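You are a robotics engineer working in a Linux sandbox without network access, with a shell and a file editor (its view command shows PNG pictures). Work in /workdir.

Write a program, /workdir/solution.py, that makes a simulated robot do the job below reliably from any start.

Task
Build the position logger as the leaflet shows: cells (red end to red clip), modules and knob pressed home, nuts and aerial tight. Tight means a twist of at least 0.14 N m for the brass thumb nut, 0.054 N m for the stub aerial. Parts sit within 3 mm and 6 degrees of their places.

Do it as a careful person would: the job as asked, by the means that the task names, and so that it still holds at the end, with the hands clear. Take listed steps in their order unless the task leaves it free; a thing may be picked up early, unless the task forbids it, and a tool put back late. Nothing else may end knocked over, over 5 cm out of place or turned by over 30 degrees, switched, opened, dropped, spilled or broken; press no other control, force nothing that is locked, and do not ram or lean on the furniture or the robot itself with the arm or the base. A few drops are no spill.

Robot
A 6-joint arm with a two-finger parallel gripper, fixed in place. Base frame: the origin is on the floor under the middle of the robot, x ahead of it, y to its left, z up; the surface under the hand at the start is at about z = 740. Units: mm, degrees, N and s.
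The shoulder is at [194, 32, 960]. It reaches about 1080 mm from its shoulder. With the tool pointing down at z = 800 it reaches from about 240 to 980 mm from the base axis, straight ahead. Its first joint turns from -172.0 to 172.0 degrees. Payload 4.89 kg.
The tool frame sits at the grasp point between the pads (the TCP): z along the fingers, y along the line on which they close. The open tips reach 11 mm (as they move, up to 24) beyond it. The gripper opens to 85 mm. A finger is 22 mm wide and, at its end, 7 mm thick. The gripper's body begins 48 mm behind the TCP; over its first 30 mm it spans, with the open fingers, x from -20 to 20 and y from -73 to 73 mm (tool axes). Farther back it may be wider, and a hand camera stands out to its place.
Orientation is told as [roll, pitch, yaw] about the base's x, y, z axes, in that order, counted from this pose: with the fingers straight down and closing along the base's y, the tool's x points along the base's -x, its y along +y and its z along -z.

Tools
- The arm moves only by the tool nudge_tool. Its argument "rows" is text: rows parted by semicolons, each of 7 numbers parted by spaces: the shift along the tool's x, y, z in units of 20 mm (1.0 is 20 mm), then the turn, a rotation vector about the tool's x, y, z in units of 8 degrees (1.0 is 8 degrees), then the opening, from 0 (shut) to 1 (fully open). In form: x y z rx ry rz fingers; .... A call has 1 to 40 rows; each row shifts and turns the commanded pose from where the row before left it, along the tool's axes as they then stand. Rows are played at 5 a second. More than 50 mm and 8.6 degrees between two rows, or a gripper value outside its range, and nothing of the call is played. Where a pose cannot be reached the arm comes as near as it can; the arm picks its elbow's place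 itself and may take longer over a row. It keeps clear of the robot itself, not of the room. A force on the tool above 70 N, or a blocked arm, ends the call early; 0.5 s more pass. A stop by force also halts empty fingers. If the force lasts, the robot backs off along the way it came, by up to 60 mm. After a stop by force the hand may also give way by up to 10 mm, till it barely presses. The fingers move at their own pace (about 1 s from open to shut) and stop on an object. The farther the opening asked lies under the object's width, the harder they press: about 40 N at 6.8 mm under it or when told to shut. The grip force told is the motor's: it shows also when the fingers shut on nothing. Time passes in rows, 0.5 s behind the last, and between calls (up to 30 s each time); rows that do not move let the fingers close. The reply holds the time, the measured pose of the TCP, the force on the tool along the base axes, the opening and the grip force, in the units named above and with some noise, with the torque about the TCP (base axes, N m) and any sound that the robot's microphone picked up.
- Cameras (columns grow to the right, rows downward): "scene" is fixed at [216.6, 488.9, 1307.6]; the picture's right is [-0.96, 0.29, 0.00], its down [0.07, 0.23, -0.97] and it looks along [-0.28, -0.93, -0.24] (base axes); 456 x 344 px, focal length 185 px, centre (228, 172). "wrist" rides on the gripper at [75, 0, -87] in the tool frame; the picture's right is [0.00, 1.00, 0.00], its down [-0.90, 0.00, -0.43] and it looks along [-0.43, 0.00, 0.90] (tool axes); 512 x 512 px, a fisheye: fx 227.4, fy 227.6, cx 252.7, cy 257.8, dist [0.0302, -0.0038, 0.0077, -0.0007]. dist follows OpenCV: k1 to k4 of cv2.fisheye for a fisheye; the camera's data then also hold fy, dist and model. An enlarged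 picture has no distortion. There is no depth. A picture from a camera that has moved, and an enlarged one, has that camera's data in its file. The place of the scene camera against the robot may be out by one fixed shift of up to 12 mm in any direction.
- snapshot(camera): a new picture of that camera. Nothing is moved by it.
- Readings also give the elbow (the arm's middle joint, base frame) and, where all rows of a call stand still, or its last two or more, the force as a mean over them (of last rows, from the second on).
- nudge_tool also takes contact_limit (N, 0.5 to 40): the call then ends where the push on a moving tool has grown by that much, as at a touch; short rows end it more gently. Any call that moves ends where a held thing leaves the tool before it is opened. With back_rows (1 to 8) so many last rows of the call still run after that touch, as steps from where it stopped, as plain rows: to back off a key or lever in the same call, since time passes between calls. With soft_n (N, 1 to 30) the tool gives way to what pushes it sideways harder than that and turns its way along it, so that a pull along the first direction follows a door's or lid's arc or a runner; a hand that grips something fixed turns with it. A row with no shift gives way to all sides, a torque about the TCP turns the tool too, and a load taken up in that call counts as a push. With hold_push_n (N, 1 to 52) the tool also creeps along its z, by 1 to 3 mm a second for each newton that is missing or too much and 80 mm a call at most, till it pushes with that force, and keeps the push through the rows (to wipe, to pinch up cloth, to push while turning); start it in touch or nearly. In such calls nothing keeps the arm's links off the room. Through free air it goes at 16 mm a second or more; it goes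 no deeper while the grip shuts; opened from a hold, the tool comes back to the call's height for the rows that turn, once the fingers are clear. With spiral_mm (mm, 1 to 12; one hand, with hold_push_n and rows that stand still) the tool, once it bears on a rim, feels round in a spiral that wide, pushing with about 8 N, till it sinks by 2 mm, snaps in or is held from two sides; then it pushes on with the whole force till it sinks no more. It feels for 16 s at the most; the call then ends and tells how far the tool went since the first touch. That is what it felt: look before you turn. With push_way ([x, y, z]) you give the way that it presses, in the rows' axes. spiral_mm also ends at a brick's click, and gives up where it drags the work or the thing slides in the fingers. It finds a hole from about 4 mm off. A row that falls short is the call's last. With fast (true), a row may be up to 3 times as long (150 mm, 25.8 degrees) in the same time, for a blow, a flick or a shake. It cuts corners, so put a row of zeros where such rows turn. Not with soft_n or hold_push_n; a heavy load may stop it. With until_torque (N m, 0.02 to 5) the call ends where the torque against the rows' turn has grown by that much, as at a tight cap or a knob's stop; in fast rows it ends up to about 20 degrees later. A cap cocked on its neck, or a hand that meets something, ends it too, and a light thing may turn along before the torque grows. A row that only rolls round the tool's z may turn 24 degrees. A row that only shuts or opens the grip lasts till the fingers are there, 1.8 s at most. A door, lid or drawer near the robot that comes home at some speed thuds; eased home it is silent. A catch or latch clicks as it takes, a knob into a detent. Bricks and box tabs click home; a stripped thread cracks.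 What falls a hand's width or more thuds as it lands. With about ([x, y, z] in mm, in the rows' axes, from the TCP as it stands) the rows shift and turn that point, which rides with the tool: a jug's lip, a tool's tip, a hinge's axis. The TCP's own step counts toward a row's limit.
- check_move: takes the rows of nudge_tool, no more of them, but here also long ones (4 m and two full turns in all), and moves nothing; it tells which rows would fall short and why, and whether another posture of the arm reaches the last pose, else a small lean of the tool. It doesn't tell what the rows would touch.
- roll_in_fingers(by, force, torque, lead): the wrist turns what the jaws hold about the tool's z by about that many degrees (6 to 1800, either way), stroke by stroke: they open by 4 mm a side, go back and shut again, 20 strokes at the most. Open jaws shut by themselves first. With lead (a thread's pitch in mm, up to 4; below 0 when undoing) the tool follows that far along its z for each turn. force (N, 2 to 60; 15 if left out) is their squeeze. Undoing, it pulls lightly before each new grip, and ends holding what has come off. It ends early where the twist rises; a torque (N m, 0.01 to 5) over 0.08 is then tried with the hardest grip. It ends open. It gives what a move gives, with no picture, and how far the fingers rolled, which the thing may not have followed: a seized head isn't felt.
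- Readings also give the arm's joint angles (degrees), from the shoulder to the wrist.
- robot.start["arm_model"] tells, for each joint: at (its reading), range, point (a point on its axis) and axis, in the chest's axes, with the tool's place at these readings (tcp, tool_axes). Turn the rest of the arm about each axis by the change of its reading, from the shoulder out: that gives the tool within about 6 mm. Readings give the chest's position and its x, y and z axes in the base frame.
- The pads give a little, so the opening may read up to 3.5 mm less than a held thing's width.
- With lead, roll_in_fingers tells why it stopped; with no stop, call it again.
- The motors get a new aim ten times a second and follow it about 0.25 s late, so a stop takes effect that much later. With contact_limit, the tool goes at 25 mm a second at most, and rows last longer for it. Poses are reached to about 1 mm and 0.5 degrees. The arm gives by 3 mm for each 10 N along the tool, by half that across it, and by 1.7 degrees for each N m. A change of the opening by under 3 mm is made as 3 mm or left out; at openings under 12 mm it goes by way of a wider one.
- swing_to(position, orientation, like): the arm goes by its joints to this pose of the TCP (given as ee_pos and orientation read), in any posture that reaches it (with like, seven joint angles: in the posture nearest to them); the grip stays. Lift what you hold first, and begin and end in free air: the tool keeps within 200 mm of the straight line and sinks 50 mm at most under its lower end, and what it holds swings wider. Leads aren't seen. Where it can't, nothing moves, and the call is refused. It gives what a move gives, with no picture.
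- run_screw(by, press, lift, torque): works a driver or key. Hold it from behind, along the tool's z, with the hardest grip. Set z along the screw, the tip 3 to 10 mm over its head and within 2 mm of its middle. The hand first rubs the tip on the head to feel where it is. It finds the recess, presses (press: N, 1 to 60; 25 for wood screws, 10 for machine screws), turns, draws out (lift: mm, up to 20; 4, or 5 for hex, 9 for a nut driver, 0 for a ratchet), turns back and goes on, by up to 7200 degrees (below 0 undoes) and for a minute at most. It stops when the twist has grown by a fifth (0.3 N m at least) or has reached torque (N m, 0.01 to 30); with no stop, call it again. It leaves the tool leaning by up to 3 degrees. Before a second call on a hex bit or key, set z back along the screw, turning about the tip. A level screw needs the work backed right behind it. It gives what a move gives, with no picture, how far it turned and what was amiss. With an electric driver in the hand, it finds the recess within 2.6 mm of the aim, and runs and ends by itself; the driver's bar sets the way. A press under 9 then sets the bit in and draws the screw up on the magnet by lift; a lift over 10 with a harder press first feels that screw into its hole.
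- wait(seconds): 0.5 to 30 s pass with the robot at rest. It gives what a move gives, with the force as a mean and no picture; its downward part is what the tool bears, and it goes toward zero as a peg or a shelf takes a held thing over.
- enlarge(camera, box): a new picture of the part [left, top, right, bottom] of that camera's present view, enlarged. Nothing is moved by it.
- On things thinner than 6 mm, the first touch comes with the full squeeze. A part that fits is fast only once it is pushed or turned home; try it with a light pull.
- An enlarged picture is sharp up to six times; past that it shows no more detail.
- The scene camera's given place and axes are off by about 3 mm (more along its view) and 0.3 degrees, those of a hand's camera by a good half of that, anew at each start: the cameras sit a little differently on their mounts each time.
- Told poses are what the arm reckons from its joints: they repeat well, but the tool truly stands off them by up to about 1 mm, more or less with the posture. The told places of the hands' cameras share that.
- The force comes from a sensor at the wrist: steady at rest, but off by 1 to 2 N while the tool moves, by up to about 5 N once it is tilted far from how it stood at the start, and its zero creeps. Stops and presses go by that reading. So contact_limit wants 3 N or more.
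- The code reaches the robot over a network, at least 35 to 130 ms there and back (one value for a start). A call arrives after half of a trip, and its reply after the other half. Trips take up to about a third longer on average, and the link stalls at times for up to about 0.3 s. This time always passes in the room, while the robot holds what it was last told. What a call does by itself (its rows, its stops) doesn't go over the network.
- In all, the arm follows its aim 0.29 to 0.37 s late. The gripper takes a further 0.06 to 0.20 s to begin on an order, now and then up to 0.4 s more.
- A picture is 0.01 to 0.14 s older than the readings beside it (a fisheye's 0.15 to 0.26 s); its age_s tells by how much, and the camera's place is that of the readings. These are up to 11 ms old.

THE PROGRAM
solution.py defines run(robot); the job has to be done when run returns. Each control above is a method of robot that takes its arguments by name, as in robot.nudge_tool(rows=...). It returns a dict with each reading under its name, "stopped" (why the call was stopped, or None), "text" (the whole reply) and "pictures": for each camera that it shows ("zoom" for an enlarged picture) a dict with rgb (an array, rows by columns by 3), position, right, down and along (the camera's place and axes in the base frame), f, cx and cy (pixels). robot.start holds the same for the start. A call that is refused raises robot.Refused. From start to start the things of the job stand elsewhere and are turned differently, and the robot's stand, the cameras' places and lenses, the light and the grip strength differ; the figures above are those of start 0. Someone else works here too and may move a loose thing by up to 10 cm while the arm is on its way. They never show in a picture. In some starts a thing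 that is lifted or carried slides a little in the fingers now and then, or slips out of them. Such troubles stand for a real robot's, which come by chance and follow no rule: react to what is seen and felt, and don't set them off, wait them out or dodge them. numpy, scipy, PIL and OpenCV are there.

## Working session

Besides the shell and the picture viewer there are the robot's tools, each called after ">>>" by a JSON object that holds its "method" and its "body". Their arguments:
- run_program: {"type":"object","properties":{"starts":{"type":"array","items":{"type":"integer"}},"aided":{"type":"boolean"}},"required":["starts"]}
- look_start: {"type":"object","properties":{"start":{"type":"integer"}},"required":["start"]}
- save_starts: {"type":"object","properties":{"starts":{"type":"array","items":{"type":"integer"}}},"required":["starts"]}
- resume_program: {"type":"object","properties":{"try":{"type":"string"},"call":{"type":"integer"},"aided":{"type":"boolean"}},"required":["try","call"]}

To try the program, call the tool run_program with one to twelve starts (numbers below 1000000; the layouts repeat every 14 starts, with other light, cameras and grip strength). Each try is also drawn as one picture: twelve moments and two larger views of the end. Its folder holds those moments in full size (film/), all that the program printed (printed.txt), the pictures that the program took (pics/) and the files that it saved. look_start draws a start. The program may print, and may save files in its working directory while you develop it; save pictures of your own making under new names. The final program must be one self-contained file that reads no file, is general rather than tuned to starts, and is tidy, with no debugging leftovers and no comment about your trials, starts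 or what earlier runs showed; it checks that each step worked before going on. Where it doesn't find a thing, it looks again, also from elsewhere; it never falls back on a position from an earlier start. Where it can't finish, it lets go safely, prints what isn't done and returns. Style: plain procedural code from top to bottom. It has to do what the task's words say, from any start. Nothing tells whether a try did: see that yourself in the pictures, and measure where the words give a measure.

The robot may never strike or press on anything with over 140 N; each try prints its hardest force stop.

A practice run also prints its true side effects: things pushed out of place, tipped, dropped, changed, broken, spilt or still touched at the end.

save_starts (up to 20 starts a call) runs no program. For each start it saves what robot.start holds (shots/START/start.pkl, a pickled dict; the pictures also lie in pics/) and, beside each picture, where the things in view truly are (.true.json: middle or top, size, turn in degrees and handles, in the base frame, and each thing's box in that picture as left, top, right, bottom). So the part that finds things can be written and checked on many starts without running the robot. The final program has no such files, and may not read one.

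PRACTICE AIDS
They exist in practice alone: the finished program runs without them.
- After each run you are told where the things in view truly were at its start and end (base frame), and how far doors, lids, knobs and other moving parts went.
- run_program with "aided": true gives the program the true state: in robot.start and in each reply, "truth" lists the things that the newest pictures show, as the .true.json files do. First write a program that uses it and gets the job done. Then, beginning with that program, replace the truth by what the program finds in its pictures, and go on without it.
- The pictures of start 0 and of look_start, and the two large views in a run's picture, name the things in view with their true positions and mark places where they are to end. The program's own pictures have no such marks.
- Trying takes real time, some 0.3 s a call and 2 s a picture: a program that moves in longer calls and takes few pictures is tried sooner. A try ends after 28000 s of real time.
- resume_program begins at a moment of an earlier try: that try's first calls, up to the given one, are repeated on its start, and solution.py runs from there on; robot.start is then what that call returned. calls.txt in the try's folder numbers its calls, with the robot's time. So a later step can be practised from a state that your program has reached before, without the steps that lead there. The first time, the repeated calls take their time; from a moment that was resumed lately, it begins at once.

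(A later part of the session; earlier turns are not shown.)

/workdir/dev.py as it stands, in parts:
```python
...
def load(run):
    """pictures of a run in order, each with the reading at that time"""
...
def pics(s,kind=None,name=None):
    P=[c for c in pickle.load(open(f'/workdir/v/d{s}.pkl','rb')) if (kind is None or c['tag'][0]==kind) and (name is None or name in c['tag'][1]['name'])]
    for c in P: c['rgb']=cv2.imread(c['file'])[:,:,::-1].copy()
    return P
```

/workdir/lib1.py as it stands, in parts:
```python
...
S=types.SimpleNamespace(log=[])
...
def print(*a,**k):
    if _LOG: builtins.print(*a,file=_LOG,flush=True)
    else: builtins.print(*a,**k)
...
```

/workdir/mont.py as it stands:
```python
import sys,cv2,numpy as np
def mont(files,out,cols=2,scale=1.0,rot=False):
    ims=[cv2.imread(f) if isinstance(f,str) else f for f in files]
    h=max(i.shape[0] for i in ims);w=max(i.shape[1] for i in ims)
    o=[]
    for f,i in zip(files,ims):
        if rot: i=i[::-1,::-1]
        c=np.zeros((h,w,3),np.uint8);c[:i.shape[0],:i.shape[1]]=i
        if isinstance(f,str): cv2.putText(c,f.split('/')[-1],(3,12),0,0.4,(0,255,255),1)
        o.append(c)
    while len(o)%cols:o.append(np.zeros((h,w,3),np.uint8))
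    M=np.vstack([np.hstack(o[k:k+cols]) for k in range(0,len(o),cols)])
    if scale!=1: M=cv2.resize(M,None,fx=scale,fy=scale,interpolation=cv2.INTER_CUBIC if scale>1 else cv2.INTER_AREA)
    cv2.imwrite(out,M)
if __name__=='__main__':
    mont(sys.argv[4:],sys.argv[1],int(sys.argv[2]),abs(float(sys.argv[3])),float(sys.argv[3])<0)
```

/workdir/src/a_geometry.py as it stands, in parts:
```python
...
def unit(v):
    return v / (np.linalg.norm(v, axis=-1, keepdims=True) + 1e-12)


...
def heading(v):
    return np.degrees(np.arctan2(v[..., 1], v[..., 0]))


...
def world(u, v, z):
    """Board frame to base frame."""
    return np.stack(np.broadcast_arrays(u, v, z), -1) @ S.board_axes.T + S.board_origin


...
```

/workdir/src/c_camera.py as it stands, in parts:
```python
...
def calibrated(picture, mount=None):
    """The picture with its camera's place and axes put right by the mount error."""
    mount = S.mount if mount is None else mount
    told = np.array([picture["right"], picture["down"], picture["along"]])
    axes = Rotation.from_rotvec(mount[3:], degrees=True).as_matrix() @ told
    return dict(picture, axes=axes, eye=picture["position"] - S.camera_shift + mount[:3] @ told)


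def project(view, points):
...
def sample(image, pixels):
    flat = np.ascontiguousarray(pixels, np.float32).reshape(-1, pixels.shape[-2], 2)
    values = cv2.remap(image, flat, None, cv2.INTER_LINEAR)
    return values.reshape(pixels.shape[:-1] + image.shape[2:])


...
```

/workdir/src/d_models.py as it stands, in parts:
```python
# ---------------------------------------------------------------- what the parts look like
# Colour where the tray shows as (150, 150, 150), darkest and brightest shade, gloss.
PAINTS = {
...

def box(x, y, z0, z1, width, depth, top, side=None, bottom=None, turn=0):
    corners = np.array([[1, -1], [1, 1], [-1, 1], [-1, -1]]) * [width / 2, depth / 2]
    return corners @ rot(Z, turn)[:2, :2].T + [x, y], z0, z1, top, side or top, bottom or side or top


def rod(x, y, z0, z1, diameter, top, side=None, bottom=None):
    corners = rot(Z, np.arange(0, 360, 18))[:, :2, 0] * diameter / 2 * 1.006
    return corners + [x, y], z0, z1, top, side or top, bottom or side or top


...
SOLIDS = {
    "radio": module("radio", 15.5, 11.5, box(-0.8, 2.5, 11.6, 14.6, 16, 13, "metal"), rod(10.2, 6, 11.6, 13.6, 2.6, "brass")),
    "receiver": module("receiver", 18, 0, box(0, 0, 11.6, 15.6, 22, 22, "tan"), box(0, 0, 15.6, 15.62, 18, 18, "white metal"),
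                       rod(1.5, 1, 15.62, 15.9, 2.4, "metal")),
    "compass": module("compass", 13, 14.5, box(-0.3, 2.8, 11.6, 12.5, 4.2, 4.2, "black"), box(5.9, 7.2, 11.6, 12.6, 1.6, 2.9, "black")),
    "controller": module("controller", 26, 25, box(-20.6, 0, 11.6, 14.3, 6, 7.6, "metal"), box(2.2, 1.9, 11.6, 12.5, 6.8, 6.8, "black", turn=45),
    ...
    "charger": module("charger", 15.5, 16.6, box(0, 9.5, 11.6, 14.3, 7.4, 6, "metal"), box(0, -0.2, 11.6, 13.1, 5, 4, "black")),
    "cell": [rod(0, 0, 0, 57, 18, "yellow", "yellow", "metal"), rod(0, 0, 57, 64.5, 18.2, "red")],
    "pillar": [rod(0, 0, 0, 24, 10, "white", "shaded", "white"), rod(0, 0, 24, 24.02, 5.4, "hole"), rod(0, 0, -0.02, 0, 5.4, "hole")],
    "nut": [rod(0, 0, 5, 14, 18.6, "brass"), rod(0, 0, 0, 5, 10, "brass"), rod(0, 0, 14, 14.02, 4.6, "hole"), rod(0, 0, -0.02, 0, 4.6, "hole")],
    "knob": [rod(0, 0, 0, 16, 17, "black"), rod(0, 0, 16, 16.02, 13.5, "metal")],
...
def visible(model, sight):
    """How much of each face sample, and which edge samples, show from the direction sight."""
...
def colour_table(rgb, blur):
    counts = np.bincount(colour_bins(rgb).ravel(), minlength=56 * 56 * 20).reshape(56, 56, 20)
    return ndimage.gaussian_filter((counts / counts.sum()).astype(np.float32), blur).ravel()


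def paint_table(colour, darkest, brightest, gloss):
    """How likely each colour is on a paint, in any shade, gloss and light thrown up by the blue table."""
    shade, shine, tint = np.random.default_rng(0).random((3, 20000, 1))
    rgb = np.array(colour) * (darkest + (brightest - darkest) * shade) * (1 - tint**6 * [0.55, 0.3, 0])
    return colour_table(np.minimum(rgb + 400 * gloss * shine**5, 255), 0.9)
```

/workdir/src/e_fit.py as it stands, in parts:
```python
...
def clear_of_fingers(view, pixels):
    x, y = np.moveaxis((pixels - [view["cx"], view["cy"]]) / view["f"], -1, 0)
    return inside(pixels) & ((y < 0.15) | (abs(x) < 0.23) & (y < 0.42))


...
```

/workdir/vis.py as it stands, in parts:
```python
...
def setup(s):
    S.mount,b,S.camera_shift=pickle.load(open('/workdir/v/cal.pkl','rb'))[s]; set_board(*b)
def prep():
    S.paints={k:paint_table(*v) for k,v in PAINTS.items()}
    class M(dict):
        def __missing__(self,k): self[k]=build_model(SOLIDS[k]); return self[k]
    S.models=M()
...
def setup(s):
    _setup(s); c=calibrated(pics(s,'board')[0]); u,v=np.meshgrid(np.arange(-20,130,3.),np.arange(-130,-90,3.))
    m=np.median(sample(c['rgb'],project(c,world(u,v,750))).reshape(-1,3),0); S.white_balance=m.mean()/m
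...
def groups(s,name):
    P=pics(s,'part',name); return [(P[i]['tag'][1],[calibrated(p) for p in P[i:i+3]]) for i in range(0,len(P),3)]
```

View /workdir/v/a.png

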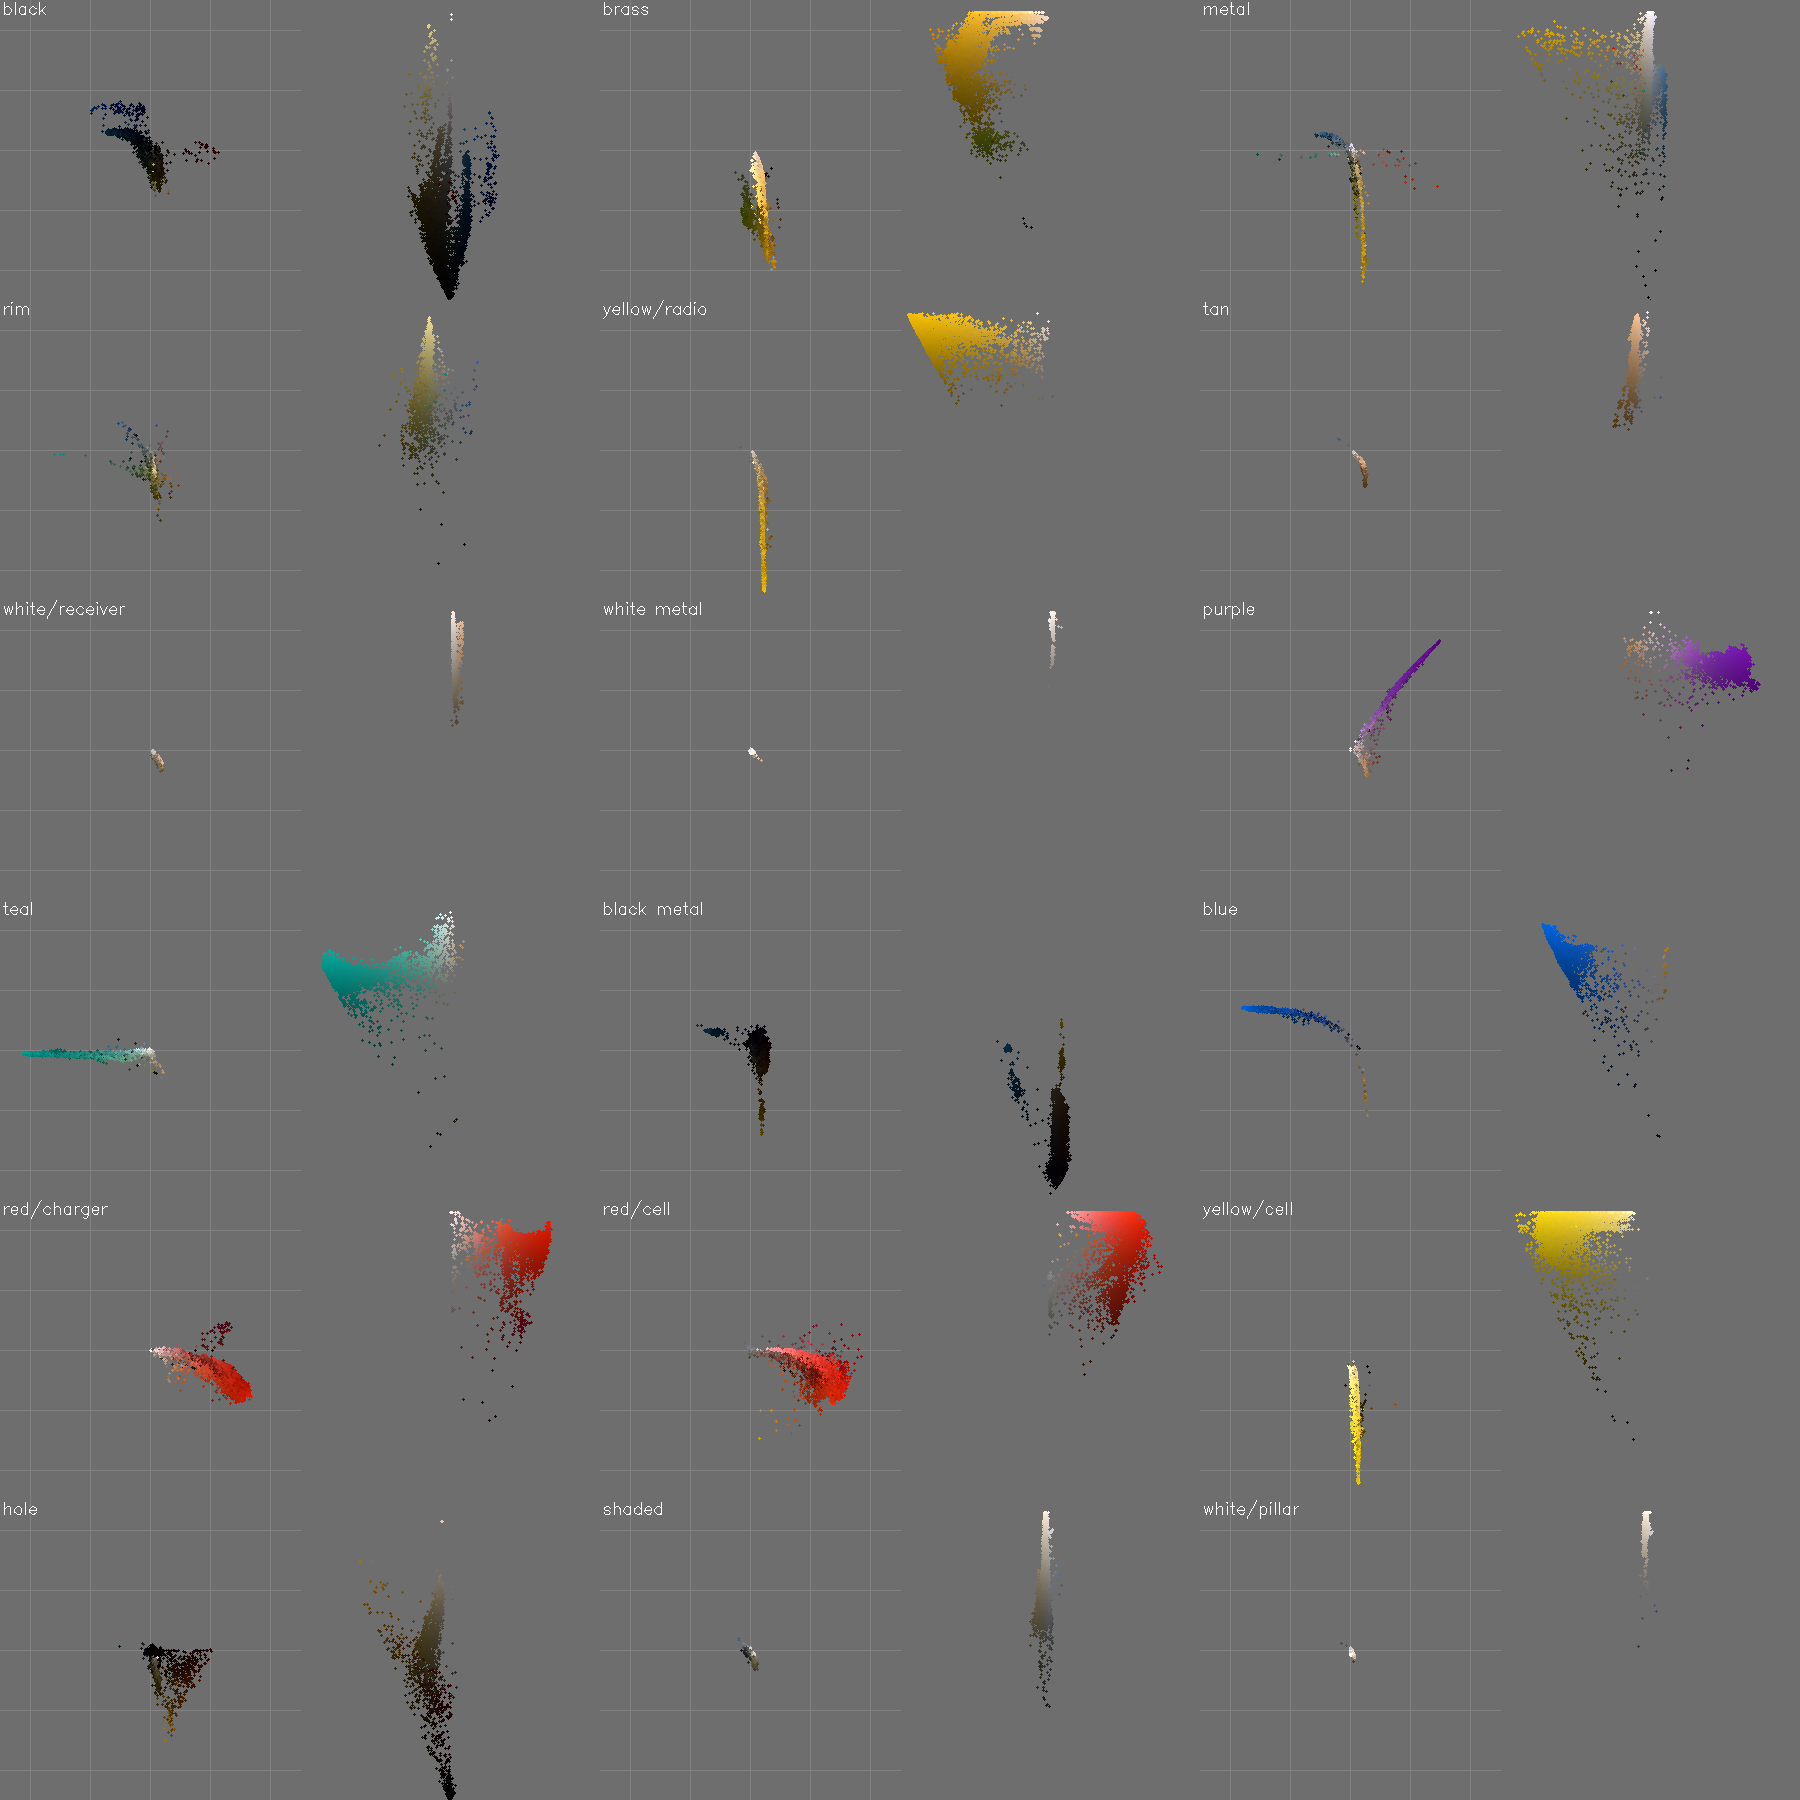

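```bash
cd /workdir; python3 - <<'E'
import re
s=open('src/d_models.py').read()
a=s.index('# Colour where'); b=s.index('def box(')
s=s[:a]+'''# Each paint's plain colour, then how it shows in shade, in glare and lit by the blue table.
PAINTS = {
    "teal": ((4, 135, 125), (3, 80, 75), (110, 185, 175), (0, 80, 115)),
    "blue": ((0, 78, 175), (0, 35, 95), (70, 130, 215), (0, 50, 140)),
    "red": ((190, 28, 7), (95, 15, 5), (250, 120, 110), (85, 5, 25)),
    "yellow": ((208, 162, 5), (130, 100, 4), (245, 210, 90), (100, 110, 10)),
    "lemon": ((225, 194, 29), (120, 105, 15), (255, 240, 100), (140, 150, 30)),
    "purple": ((106, 27, 153), (55, 10, 85), (165, 110, 205), (45, 15, 130)),
    "white": ((225, 214, 203), (160, 148, 137), (255, 250, 245), (240, 225, 205)),
    "shaded": ((153, 145, 133), (80, 76, 66), (245, 232, 218), (90, 105, 120)),
    "tan": ((206, 162, 125), (106, 81, 55), (245, 200, 165), (130, 120, 110)),
    "black": ((20, 16, 10), (2, 1, 2), (75, 70, 62), (3, 28, 50)),
    "hole": ((40, 32, 18), (0, 0, 0), (106, 96, 78), (60, 20, 0)),
    "rim": ((135, 126, 78), (59, 57, 29), (217, 201, 137), (70, 90, 80)),
    "metal": ((160, 152, 142), (75, 73, 68), (250, 245, 245), (70, 110, 150)),
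    "brass": ((163, 121, 12), (90, 68, 4), (254, 204, 79), (55, 70, 8)),
    "glare": ((254, 210, 110), (250, 190, 50), (255, 240, 220), (255, 225, 180)),
}


'''+s[b:]
a=s.index('def paint_table')
s=s[:a]+'''def paint_table(palette):
    """How likely each colour is on a paint: blends of its plain colour with one of the others."""
    rng = np.random.default_rng(0)
    plain, others = np.array(palette[0]), rng.choice(palette[1:], 20000)
    rgb = (plain + (others - plain) * rng.random((20000, 1))**1.5) * rng.uniform(0.82, 1.18, (20000, 1))
    return colour_table(np.minimum(rgb, 255), 0.9)


'''
s=s.replace('18, "yellow", "yellow", "metal")','18, "lemon", "lemon", "metal")').replace('rod(0, 0, 5, 14, 18.6, "brass"), rod(0, 0, 0, 5, 10, "brass")','rod(0, 0, 5, 14, 18.6, "brass glare"), rod(0, 0, 0, 5, 10, "brass glare")')
open('src/d_models.py','w').write(s)
E
sed -i 's/paint_table(\*v)/paint_table(v)/' vis.py
cat > t11.py <<'E'
from vis import *
import sys
def params(sol):
    c=sol[0]; return np.array([*c.mean(0),sol[1],sol[2],*np.ptp(c,axis=0)])
for name in sys.argv[1].split(','):
    m=S.models[name]; sols=SOLIDS[name]; P0=np.array([params(s) for s in sols]); E=m.edges
    # owner of each edge sample
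    own=np.zeros(len(E),int); best=np.full(len(E),9.)
    for i,(n,l) in enumerate(m.hulls):
        d=np.sort(E@n.T-l,1); e=abs(d[:,-1])+abs(d[:,-2])+0.001*(d[:,-1]>1e-6)*100; own[e<best-1e-6]=i; best=np.minimum(best,e)
    p=P0[own]; loc=np.c_[(E[:,:2]-p[:,:2])/p[:,4:],(E[:,2]-p[:,2])/(p[:,3]-p[:,2])]
    dE=np.zeros((len(E),3,6)); dE[:,0,0]=dE[:,1,1]=1; dE[:,2,2]=1-loc[:,2]; dE[:,2,3]=loc[:,2]; dE[:,0,4]=loc[:,0]; dE[:,1,5]=loc[:,1]
    thin=(p[:,3]-p[:,2])<0.1; dE[thin,2,2]=0; dE[thin,2,3]=1
    R=[r for r in pickle.load(open(f'v/fit_{name}.pkl','rb')) if r[2].edge>0.4 and (m.round or abs((heading(r[2].axes[:,0])-r[1]['yaw']+180)%360-180)<10)]
    obs=[];last=None;zs=[]
    for j,(s,t,q) in enumerate(R):
        if s!=last: setup(s); G=groups(s,name); last=s
        for v in [g[1] for g in G if g[0]==t][0]:
            k=np.flatnonzero(visible(m,unit(v['eye']-q.middle)@q.axes)[1]>0.3)
            W=E[k]@q.axes.T+q.origin; n=unit(np.cross(m.tangents[k]@q.axes.T,W-v['eye'])); st=np.linspace(-.9,.9,37)
            pr=sample(np.log(cv2.GaussianBlur(v['rgb'].astype(np.float32),(0,0),0.8)+60),project(v,W[:,None]+st[:,None]*n[:,None]))
            g=np.linalg.norm(pr[:,2:]-pr[:,:-2],axis=-1); a=g.argmax(1); ok=(g.max(1)>0.03)&(a>0)&(a<34)
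            obs.append((j,k[ok],st[1:-1][a][ok],n[ok]@q.axes))
    NS=P0.size; A=[];b=[]
    for j,k,d,n in obs:
        M=np.zeros((len(k),NS+6*len(R))); M[:,NS+6*j:NS+6*j+6]=np.c_[n,np.cross(E[k],n)/15]
        for c in range(6): M[np.arange(len(k)),own[k]*6+c]=(dE[k,:,c]*n).sum(1)
        A.append(M);b.append(d)
    A=np.concatenate(A);b=np.concatenate(b); x=np.zeros(A.shape[1]); pri=np.full(A.shape[1],1.); pri[[0,1,3]]=1e6
    for it in range(12):
        w=1/(1+((A@x-b)/0.15)**2)**2; x=np.linalg.solve((A.T*w)@A+np.diag(pri),A.T@(w*b))
    print(name); 
    for i,s_ in enumerate(sols): print('  ',s_[3][:5].ljust(5),(P0[i]+x[6*i:6*i+6]).round(1),x[6*i:6*i+6].round(1))
    z=[q.origin[2]+x[NS+6*j+2]-S2[2]-t['foot_top_z'][0] for j,(s,t,q) in enumerate(R) if t['tilt']==0 and q.axes[2,2]>.9 for S2 in [pickle.load(open('v/cal.pkl','rb'))[s][1]]]
    if z: print('   origin above ground',np.mean(z).round(2),np.std(z).round(2))
E
python3 t11.py radio,receiver,compass,controller,encoder,screen,charger,cell,pillar,nut,knob
```

```text
radio
   yello [ 0.   0.   9.9 11.6 26.2 22.1] [ 0.   0.  -0.1  0.   0.2  0.1]
   black [ 0.1 -0.2 -0.1 10.  15.6  5.8] [ 0.1 -0.2 -0.1 -0.   0.1  0.2]
   black [ 0.  -3.2  0.5  8.5  3.6  0.8] [ 0.  0.  0.  0. -0. -0.]
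   metal [-1.   2.  11.6 14.1 16.2 13.2] [-0.2 -0.5  0.  -0.5  0.2  0.2]
   brass [10.1  6.  11.6 13.1  2.3  2.3] [-0.1 -0.  -0.  -0.5 -0.3 -0.3]
   yello [-0.  -8.8 11.6 11.6 11.4  2.6] [-0.   0.1  0.   0.  -0.1  0. ]
   origin above ground 0.34 0.4
receiver
   white [-0.  -0.  10.  11.6 26.2 26.2] [-0.  -0.   0.   0.   0.2  0.2]
   black [ 0.  -0.  -0.1 10.  17.9  5.8] [ 0.  -0.  -0.1  0.  -0.1  0.2]
   black [ 0.  -3.2  0.5  8.5  3.6  0.8] [0. 0. 0. 0. 0. 0.]
   tan   [ 0.  -0.  11.6 15.4 22.  22. ] [ 0.  -0.   0.  -0.2  0.   0. ]
   white [-0.   0.  15.6 15.8 18.1 18.1] [-0.   0.   0.   0.1  0.1  0.1]
   metal [ 1.5  1.  15.6 15.9  2.4  2.4] [-0.  0.  0. -0.  0.  0.]
   origin above ground 0.23 0.37
compass
   purpl [-0.   0.   9.9 11.6 20.  22. ] [-0.   0.  -0.1  0.  -0.   0. ]
   black [ 0.  -0.1 -0.2 10.  12.8  5.9] [ 0.  -0.1 -0.2 -0.  -0.2  0.3]
   black [-0.  -3.2  0.5  8.5  3.6  0.8] [-0. -0. -0. -0.  0.  0.]
   black [ 0.   2.5 11.6 12.2  4.2  4.2] [ 0.3 -0.3  0.  -0.3 -0.  -0. ]
   black [ 6.   7.  11.6 12.3  1.5  2.7] [ 0.1 -0.2  0.  -0.3 -0.1 -0.2]
   purpl [-0.  -8.8 11.6 11.7 14.3  2.1] [-0.   0.1  0.   0.1 -0.2 -0.5]
   origin above ground 0.29 0.4
controller
   teal  [ 0.  -0.   9.8 11.6 45.9 21.9] [ 0.  -0.  -0.2  0.  -0.1 -0.1]
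   black [ 0.1  0.1 -0.2 10.  25.6  5.6] [ 0.1  0.1 -0.2  0.  -0.4  0. ]
   black [-0.  -3.5  0.4  8.5  3.5  1. ] [-0.  -0.3 -0.1  0.  -0.1  0.2]
   metal [-20.6   0.4  11.8  14.5   7.    7.3] [-0.   0.4  0.2  0.2  1.  -0.3]
   black [ 2.   2.  11.6 12.2  9.6  9.6] [-0.2  0.1  0.  -0.3 -0.  -0.1]
   metal [-9.1  3.  11.6 12.9  3.2  4.3] [-0.3  0.5  0.  -0.2  0.   0.1]
   metal [14.1  3.  11.6 13.   3.2  4.3] [-0.4  0.5 -0.  -0.1 -0.   0.1]
   teal  [-0.  -8.8 11.6 11.7 24.7  2.7] [-0.   0.1  0.   0.1 -0.3  0.1]
   origin above ground 0.2 0.45
encoder
   black [ 0.   0.   9.9 11.6 23.9 25.9] [ 0.   0.  -0.1  0.  -0.1 -0.1]
   black [-0.1 -0.  -0.5 10.  20.1  5.9] [-0.1 -0.  -0.5  0.  -0.5  0.3]
   black [-0.2 -3.3  0.4  8.4  3.5  0.9] [-0.2 -0.1 -0.1 -0.1 -0.1  0.1]
   metal [-0.1 -0.  11.6 18.  12.  12. ] [-0.1 -0.   0.   0.  -0.  -0. ]
   metal [ 0.  -0.  18.  21.8  6.9  7. ] [ 0.  -0.  -0.  -0.2 -0.2 -0.1]
   metal [-0.1 -0.  22.  38.5  6.   6.2] [-0.1 -0.   0.  -0.5 -0.   0.1]
   black [ -0.  -10.8  11.6  11.6  17.9   2.7] [-0.   0.1  0.  -0.1 -0.1  0.1]
screen
   blue  [ 0.   0.   9.8 11.6 34.9 33. ] [ 0.   0.  -0.2  0.  -0.1  0. ]
   black [ 0.   0.2 -0.4 10.  22.8  5.7] [ 0.   0.2 -0.4 -0.  -0.2  0.1]
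   black [ 0.  -3.2  0.5  8.5  3.6  0.8] [0. 0. 0. 0. 0. 0.]
   black [ 0.   2.  11.6 13.1 34.  22.9] [ 0.  -0.3  0.  -0.3  0.  -0.1]
   brass [ 0.  -8.5 13.4 13.3 15.1  2.3] [ 0.  -0.4  0.  -0.1  0.1  0.2]
   blue  [ -0.  -14.3  11.6  11.7  14.7   2.7] [-0.   0.1  0.   0.  -0.3  0.1]
   origin above ground 0.28 0.27
charger
   red   [-0.  -0.   9.9 11.6 22.  24. ] [-0.  -0.  -0.1  0.   0.  -0. ]
   black [ 0.  -0.  -0.4 10.  15.   5.8] [ 0.  -0.  -0.4 -0.  -0.5  0.2]
   black [ 0.  -3.2  0.5  8.5  3.6  0.8] [ 0. -0. -0. -0. -0.  0.]
   metal [ 0.   9.7 11.9 14.   7.2  6. ] [ 0.   0.2  0.3 -0.3 -0.2  0. ]
   black [ 0.1 -0.  11.6 12.8  4.9  3.9] [ 0.1  0.2  0.  -0.3 -0.1 -0.1]
   red w [-0.1 -9.8 11.6 11.6 16.4  2.5] [-0.1  0.1  0.   0.  -0.2 -0.1]
   origin above ground 0.2 0.28
cell
   lemon [-0.   0.   0.5 57.  18.1 18.6] [-0.   0.   0.5  0.   0.   0.5]
   red   [-0.2 -0.  56.7 64.4 18.3 18.3] [-0.2 -0.  -0.3 -0.1 -0.  -0. ]
pillar
   white [-0.   0.   0.1 24.  11.  11. ] [-0.   0.   0.1 -0.   0.9  0.9]
   hole  [-0.2 -0.2 24.  24.1  5.3  5.4] [-0.2 -0.2  0.   0.1 -0.1  0. ]
   hole  [-0.   0.1 -0.   0.1  5.6  5.6] [-0.   0.1  0.   0.1  0.1  0.2]
nut
   brass [ 0.  -0.   4.9 14.  19.2 19.3] [ 0.  -0.  -0.1 -0.   0.5  0.6]
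   brass [-0.7  0.  -0.2  5.  10.3 10.7] [-0.7  0.  -0.2 -0.   0.3  0.6]
   hole  [-0.   0.  14.  14.1  4.6  4.6] [-0.   0.   0.   0.  -0.  -0.1]
   hole  [ 0.  -0.  -0.   0.2  4.6  4.6] [ 0.  -0.   0.   0.2  0.   0. ]
   origin above ground -0.36 0.23
knob
   black [ 0.   0.  -0.  16.  17.6 17.2] [ 0.   0.  -0.  -0.   0.5  0.1]
   metal [-0.1  0.  16.  16.2 14.1 13.8] [-0.1  0.   0.   0.1  0.5  0.2]
   origin above ground -0.85 0.0
```

```bash
cd /workdir; cat > t12.py <<'E'
from vis import *
# plane sweep: edge agreement between views against height
def sweep(name,u0,u1,v0,v1,zs,L=(2,4,7,8,11)):
    tot=np.zeros(len(zs))
    for s in L:
        setup(s); U,V=np.meshgrid(np.arange(u0,u1,.25),np.arange(v0,v1,.25))
        C=[calibrated(p) for p in ALL[s]]
        C=[c for c in C if clear_of_fingers(c,project(c,world(np.array([u0,u1,u0,u1]),np.array([v0,v0,v1,v1]),zs[len(zs)//2]))).all()]
        if len(C)<3: continue
        for i,z in enumerate(zs):
            G=[]
            for c in C:
                im=cv2.GaussianBlur(np.log(sample(c['rgb'],project(c,world(U,V,z))).astype(np.float32)+30),(0,0),1.2); g=np.stack([cv2.Sobel(im,-1,1,0),cv2.Sobel(im,-1,0,1)]).ravel(); G.append(unit(g))
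            tot[i]+=(np.mean(G,0)**2).sum()
    pk=[(zs[i],round(tot[i],2)) for i in range(1,len(zs)-1) if tot[i]>=tot[i-1] and tot[i]>=tot[i+1]]
    print(name,[(float(a),float(b)) for a,b in pk])
ALL={s:[p for p in pics(s) if p['kind']=='zoom' and p['tag'][0]!='top'] for s in (2,4,7,8,11)}
zs=np.arange(748,785,.5)
sweep('fence',36,50,-82,-69,zs); sweep('pin',43,51,-121,-113,zs); sweep('nest',160,180,-82,-68,zs); sweep('rest',-100,-88,-131,-124,zs)
sweep('socket',14,34,-4,8,zs); sweep('redclip',70,82,38,56,zs); sweep('clip',58,70,55,63,zs); sweep('rail',-270,-250,0,20,zs)
o=[]
for s in (7,):
    setup(s)
    for i in (0,1,2,3):
        c=calibrated(pics(s,'board')[i]); U,V=np.meshgrid(np.arange(-100,100,1/8),np.arange(70,25,-1/8)); im=sample(c['rgb'],project(c,world(U,V,(760,772,772,772)[i])))[:,:,::-1].copy()
        for u in range(-100,100,10): cv2.line(im,((u+100)*8,0),((u+100)*8,12 if u else 360),(255,255,255))
        for v in range(30,70,10): cv2.line(im,(0,(70-v)*8),(20,(70-v)*8),(255,255,255))
        o.append(im)
mont(o,'v/a.png',1,1)
E
python3 t12.py
```

```text
fence [(750.5, 1.22), (759.5, 4.46), (768.0, 0.95), (769.5, 0.84), (771.5, 0.82), (775.0, 0.68), (776.5, 0.63)]
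pin [(750.0, 1.29), (758.5, 3.11), (771.0, 0.61), (774.5, 0.54), (777.5, 0.51), (780.0, 0.52), (782.0, 0.52)]
nest [(752.0, 3.49), (770.5, 1.82), (780.0, 1.29), (784.0, 1.3)]
rest [(756.0, 2.24), (774.5, 0.51), (781.5, 0.43)]
socket [(751.5, 0.92), (760.5, 3.12), (766.0, 2.8), (774.0, 0.86), (781.5, 0.64)]
redclip [(751.0, 0.84), (764.0, 1.78), (776.5, 2.98)]
clip [(750.5, 1.56), (760.0, 2.56), (770.5, 2.54)]
rail [(750.5, 3.13), (762.0, 3.59), (774.0, 1.67)]
```

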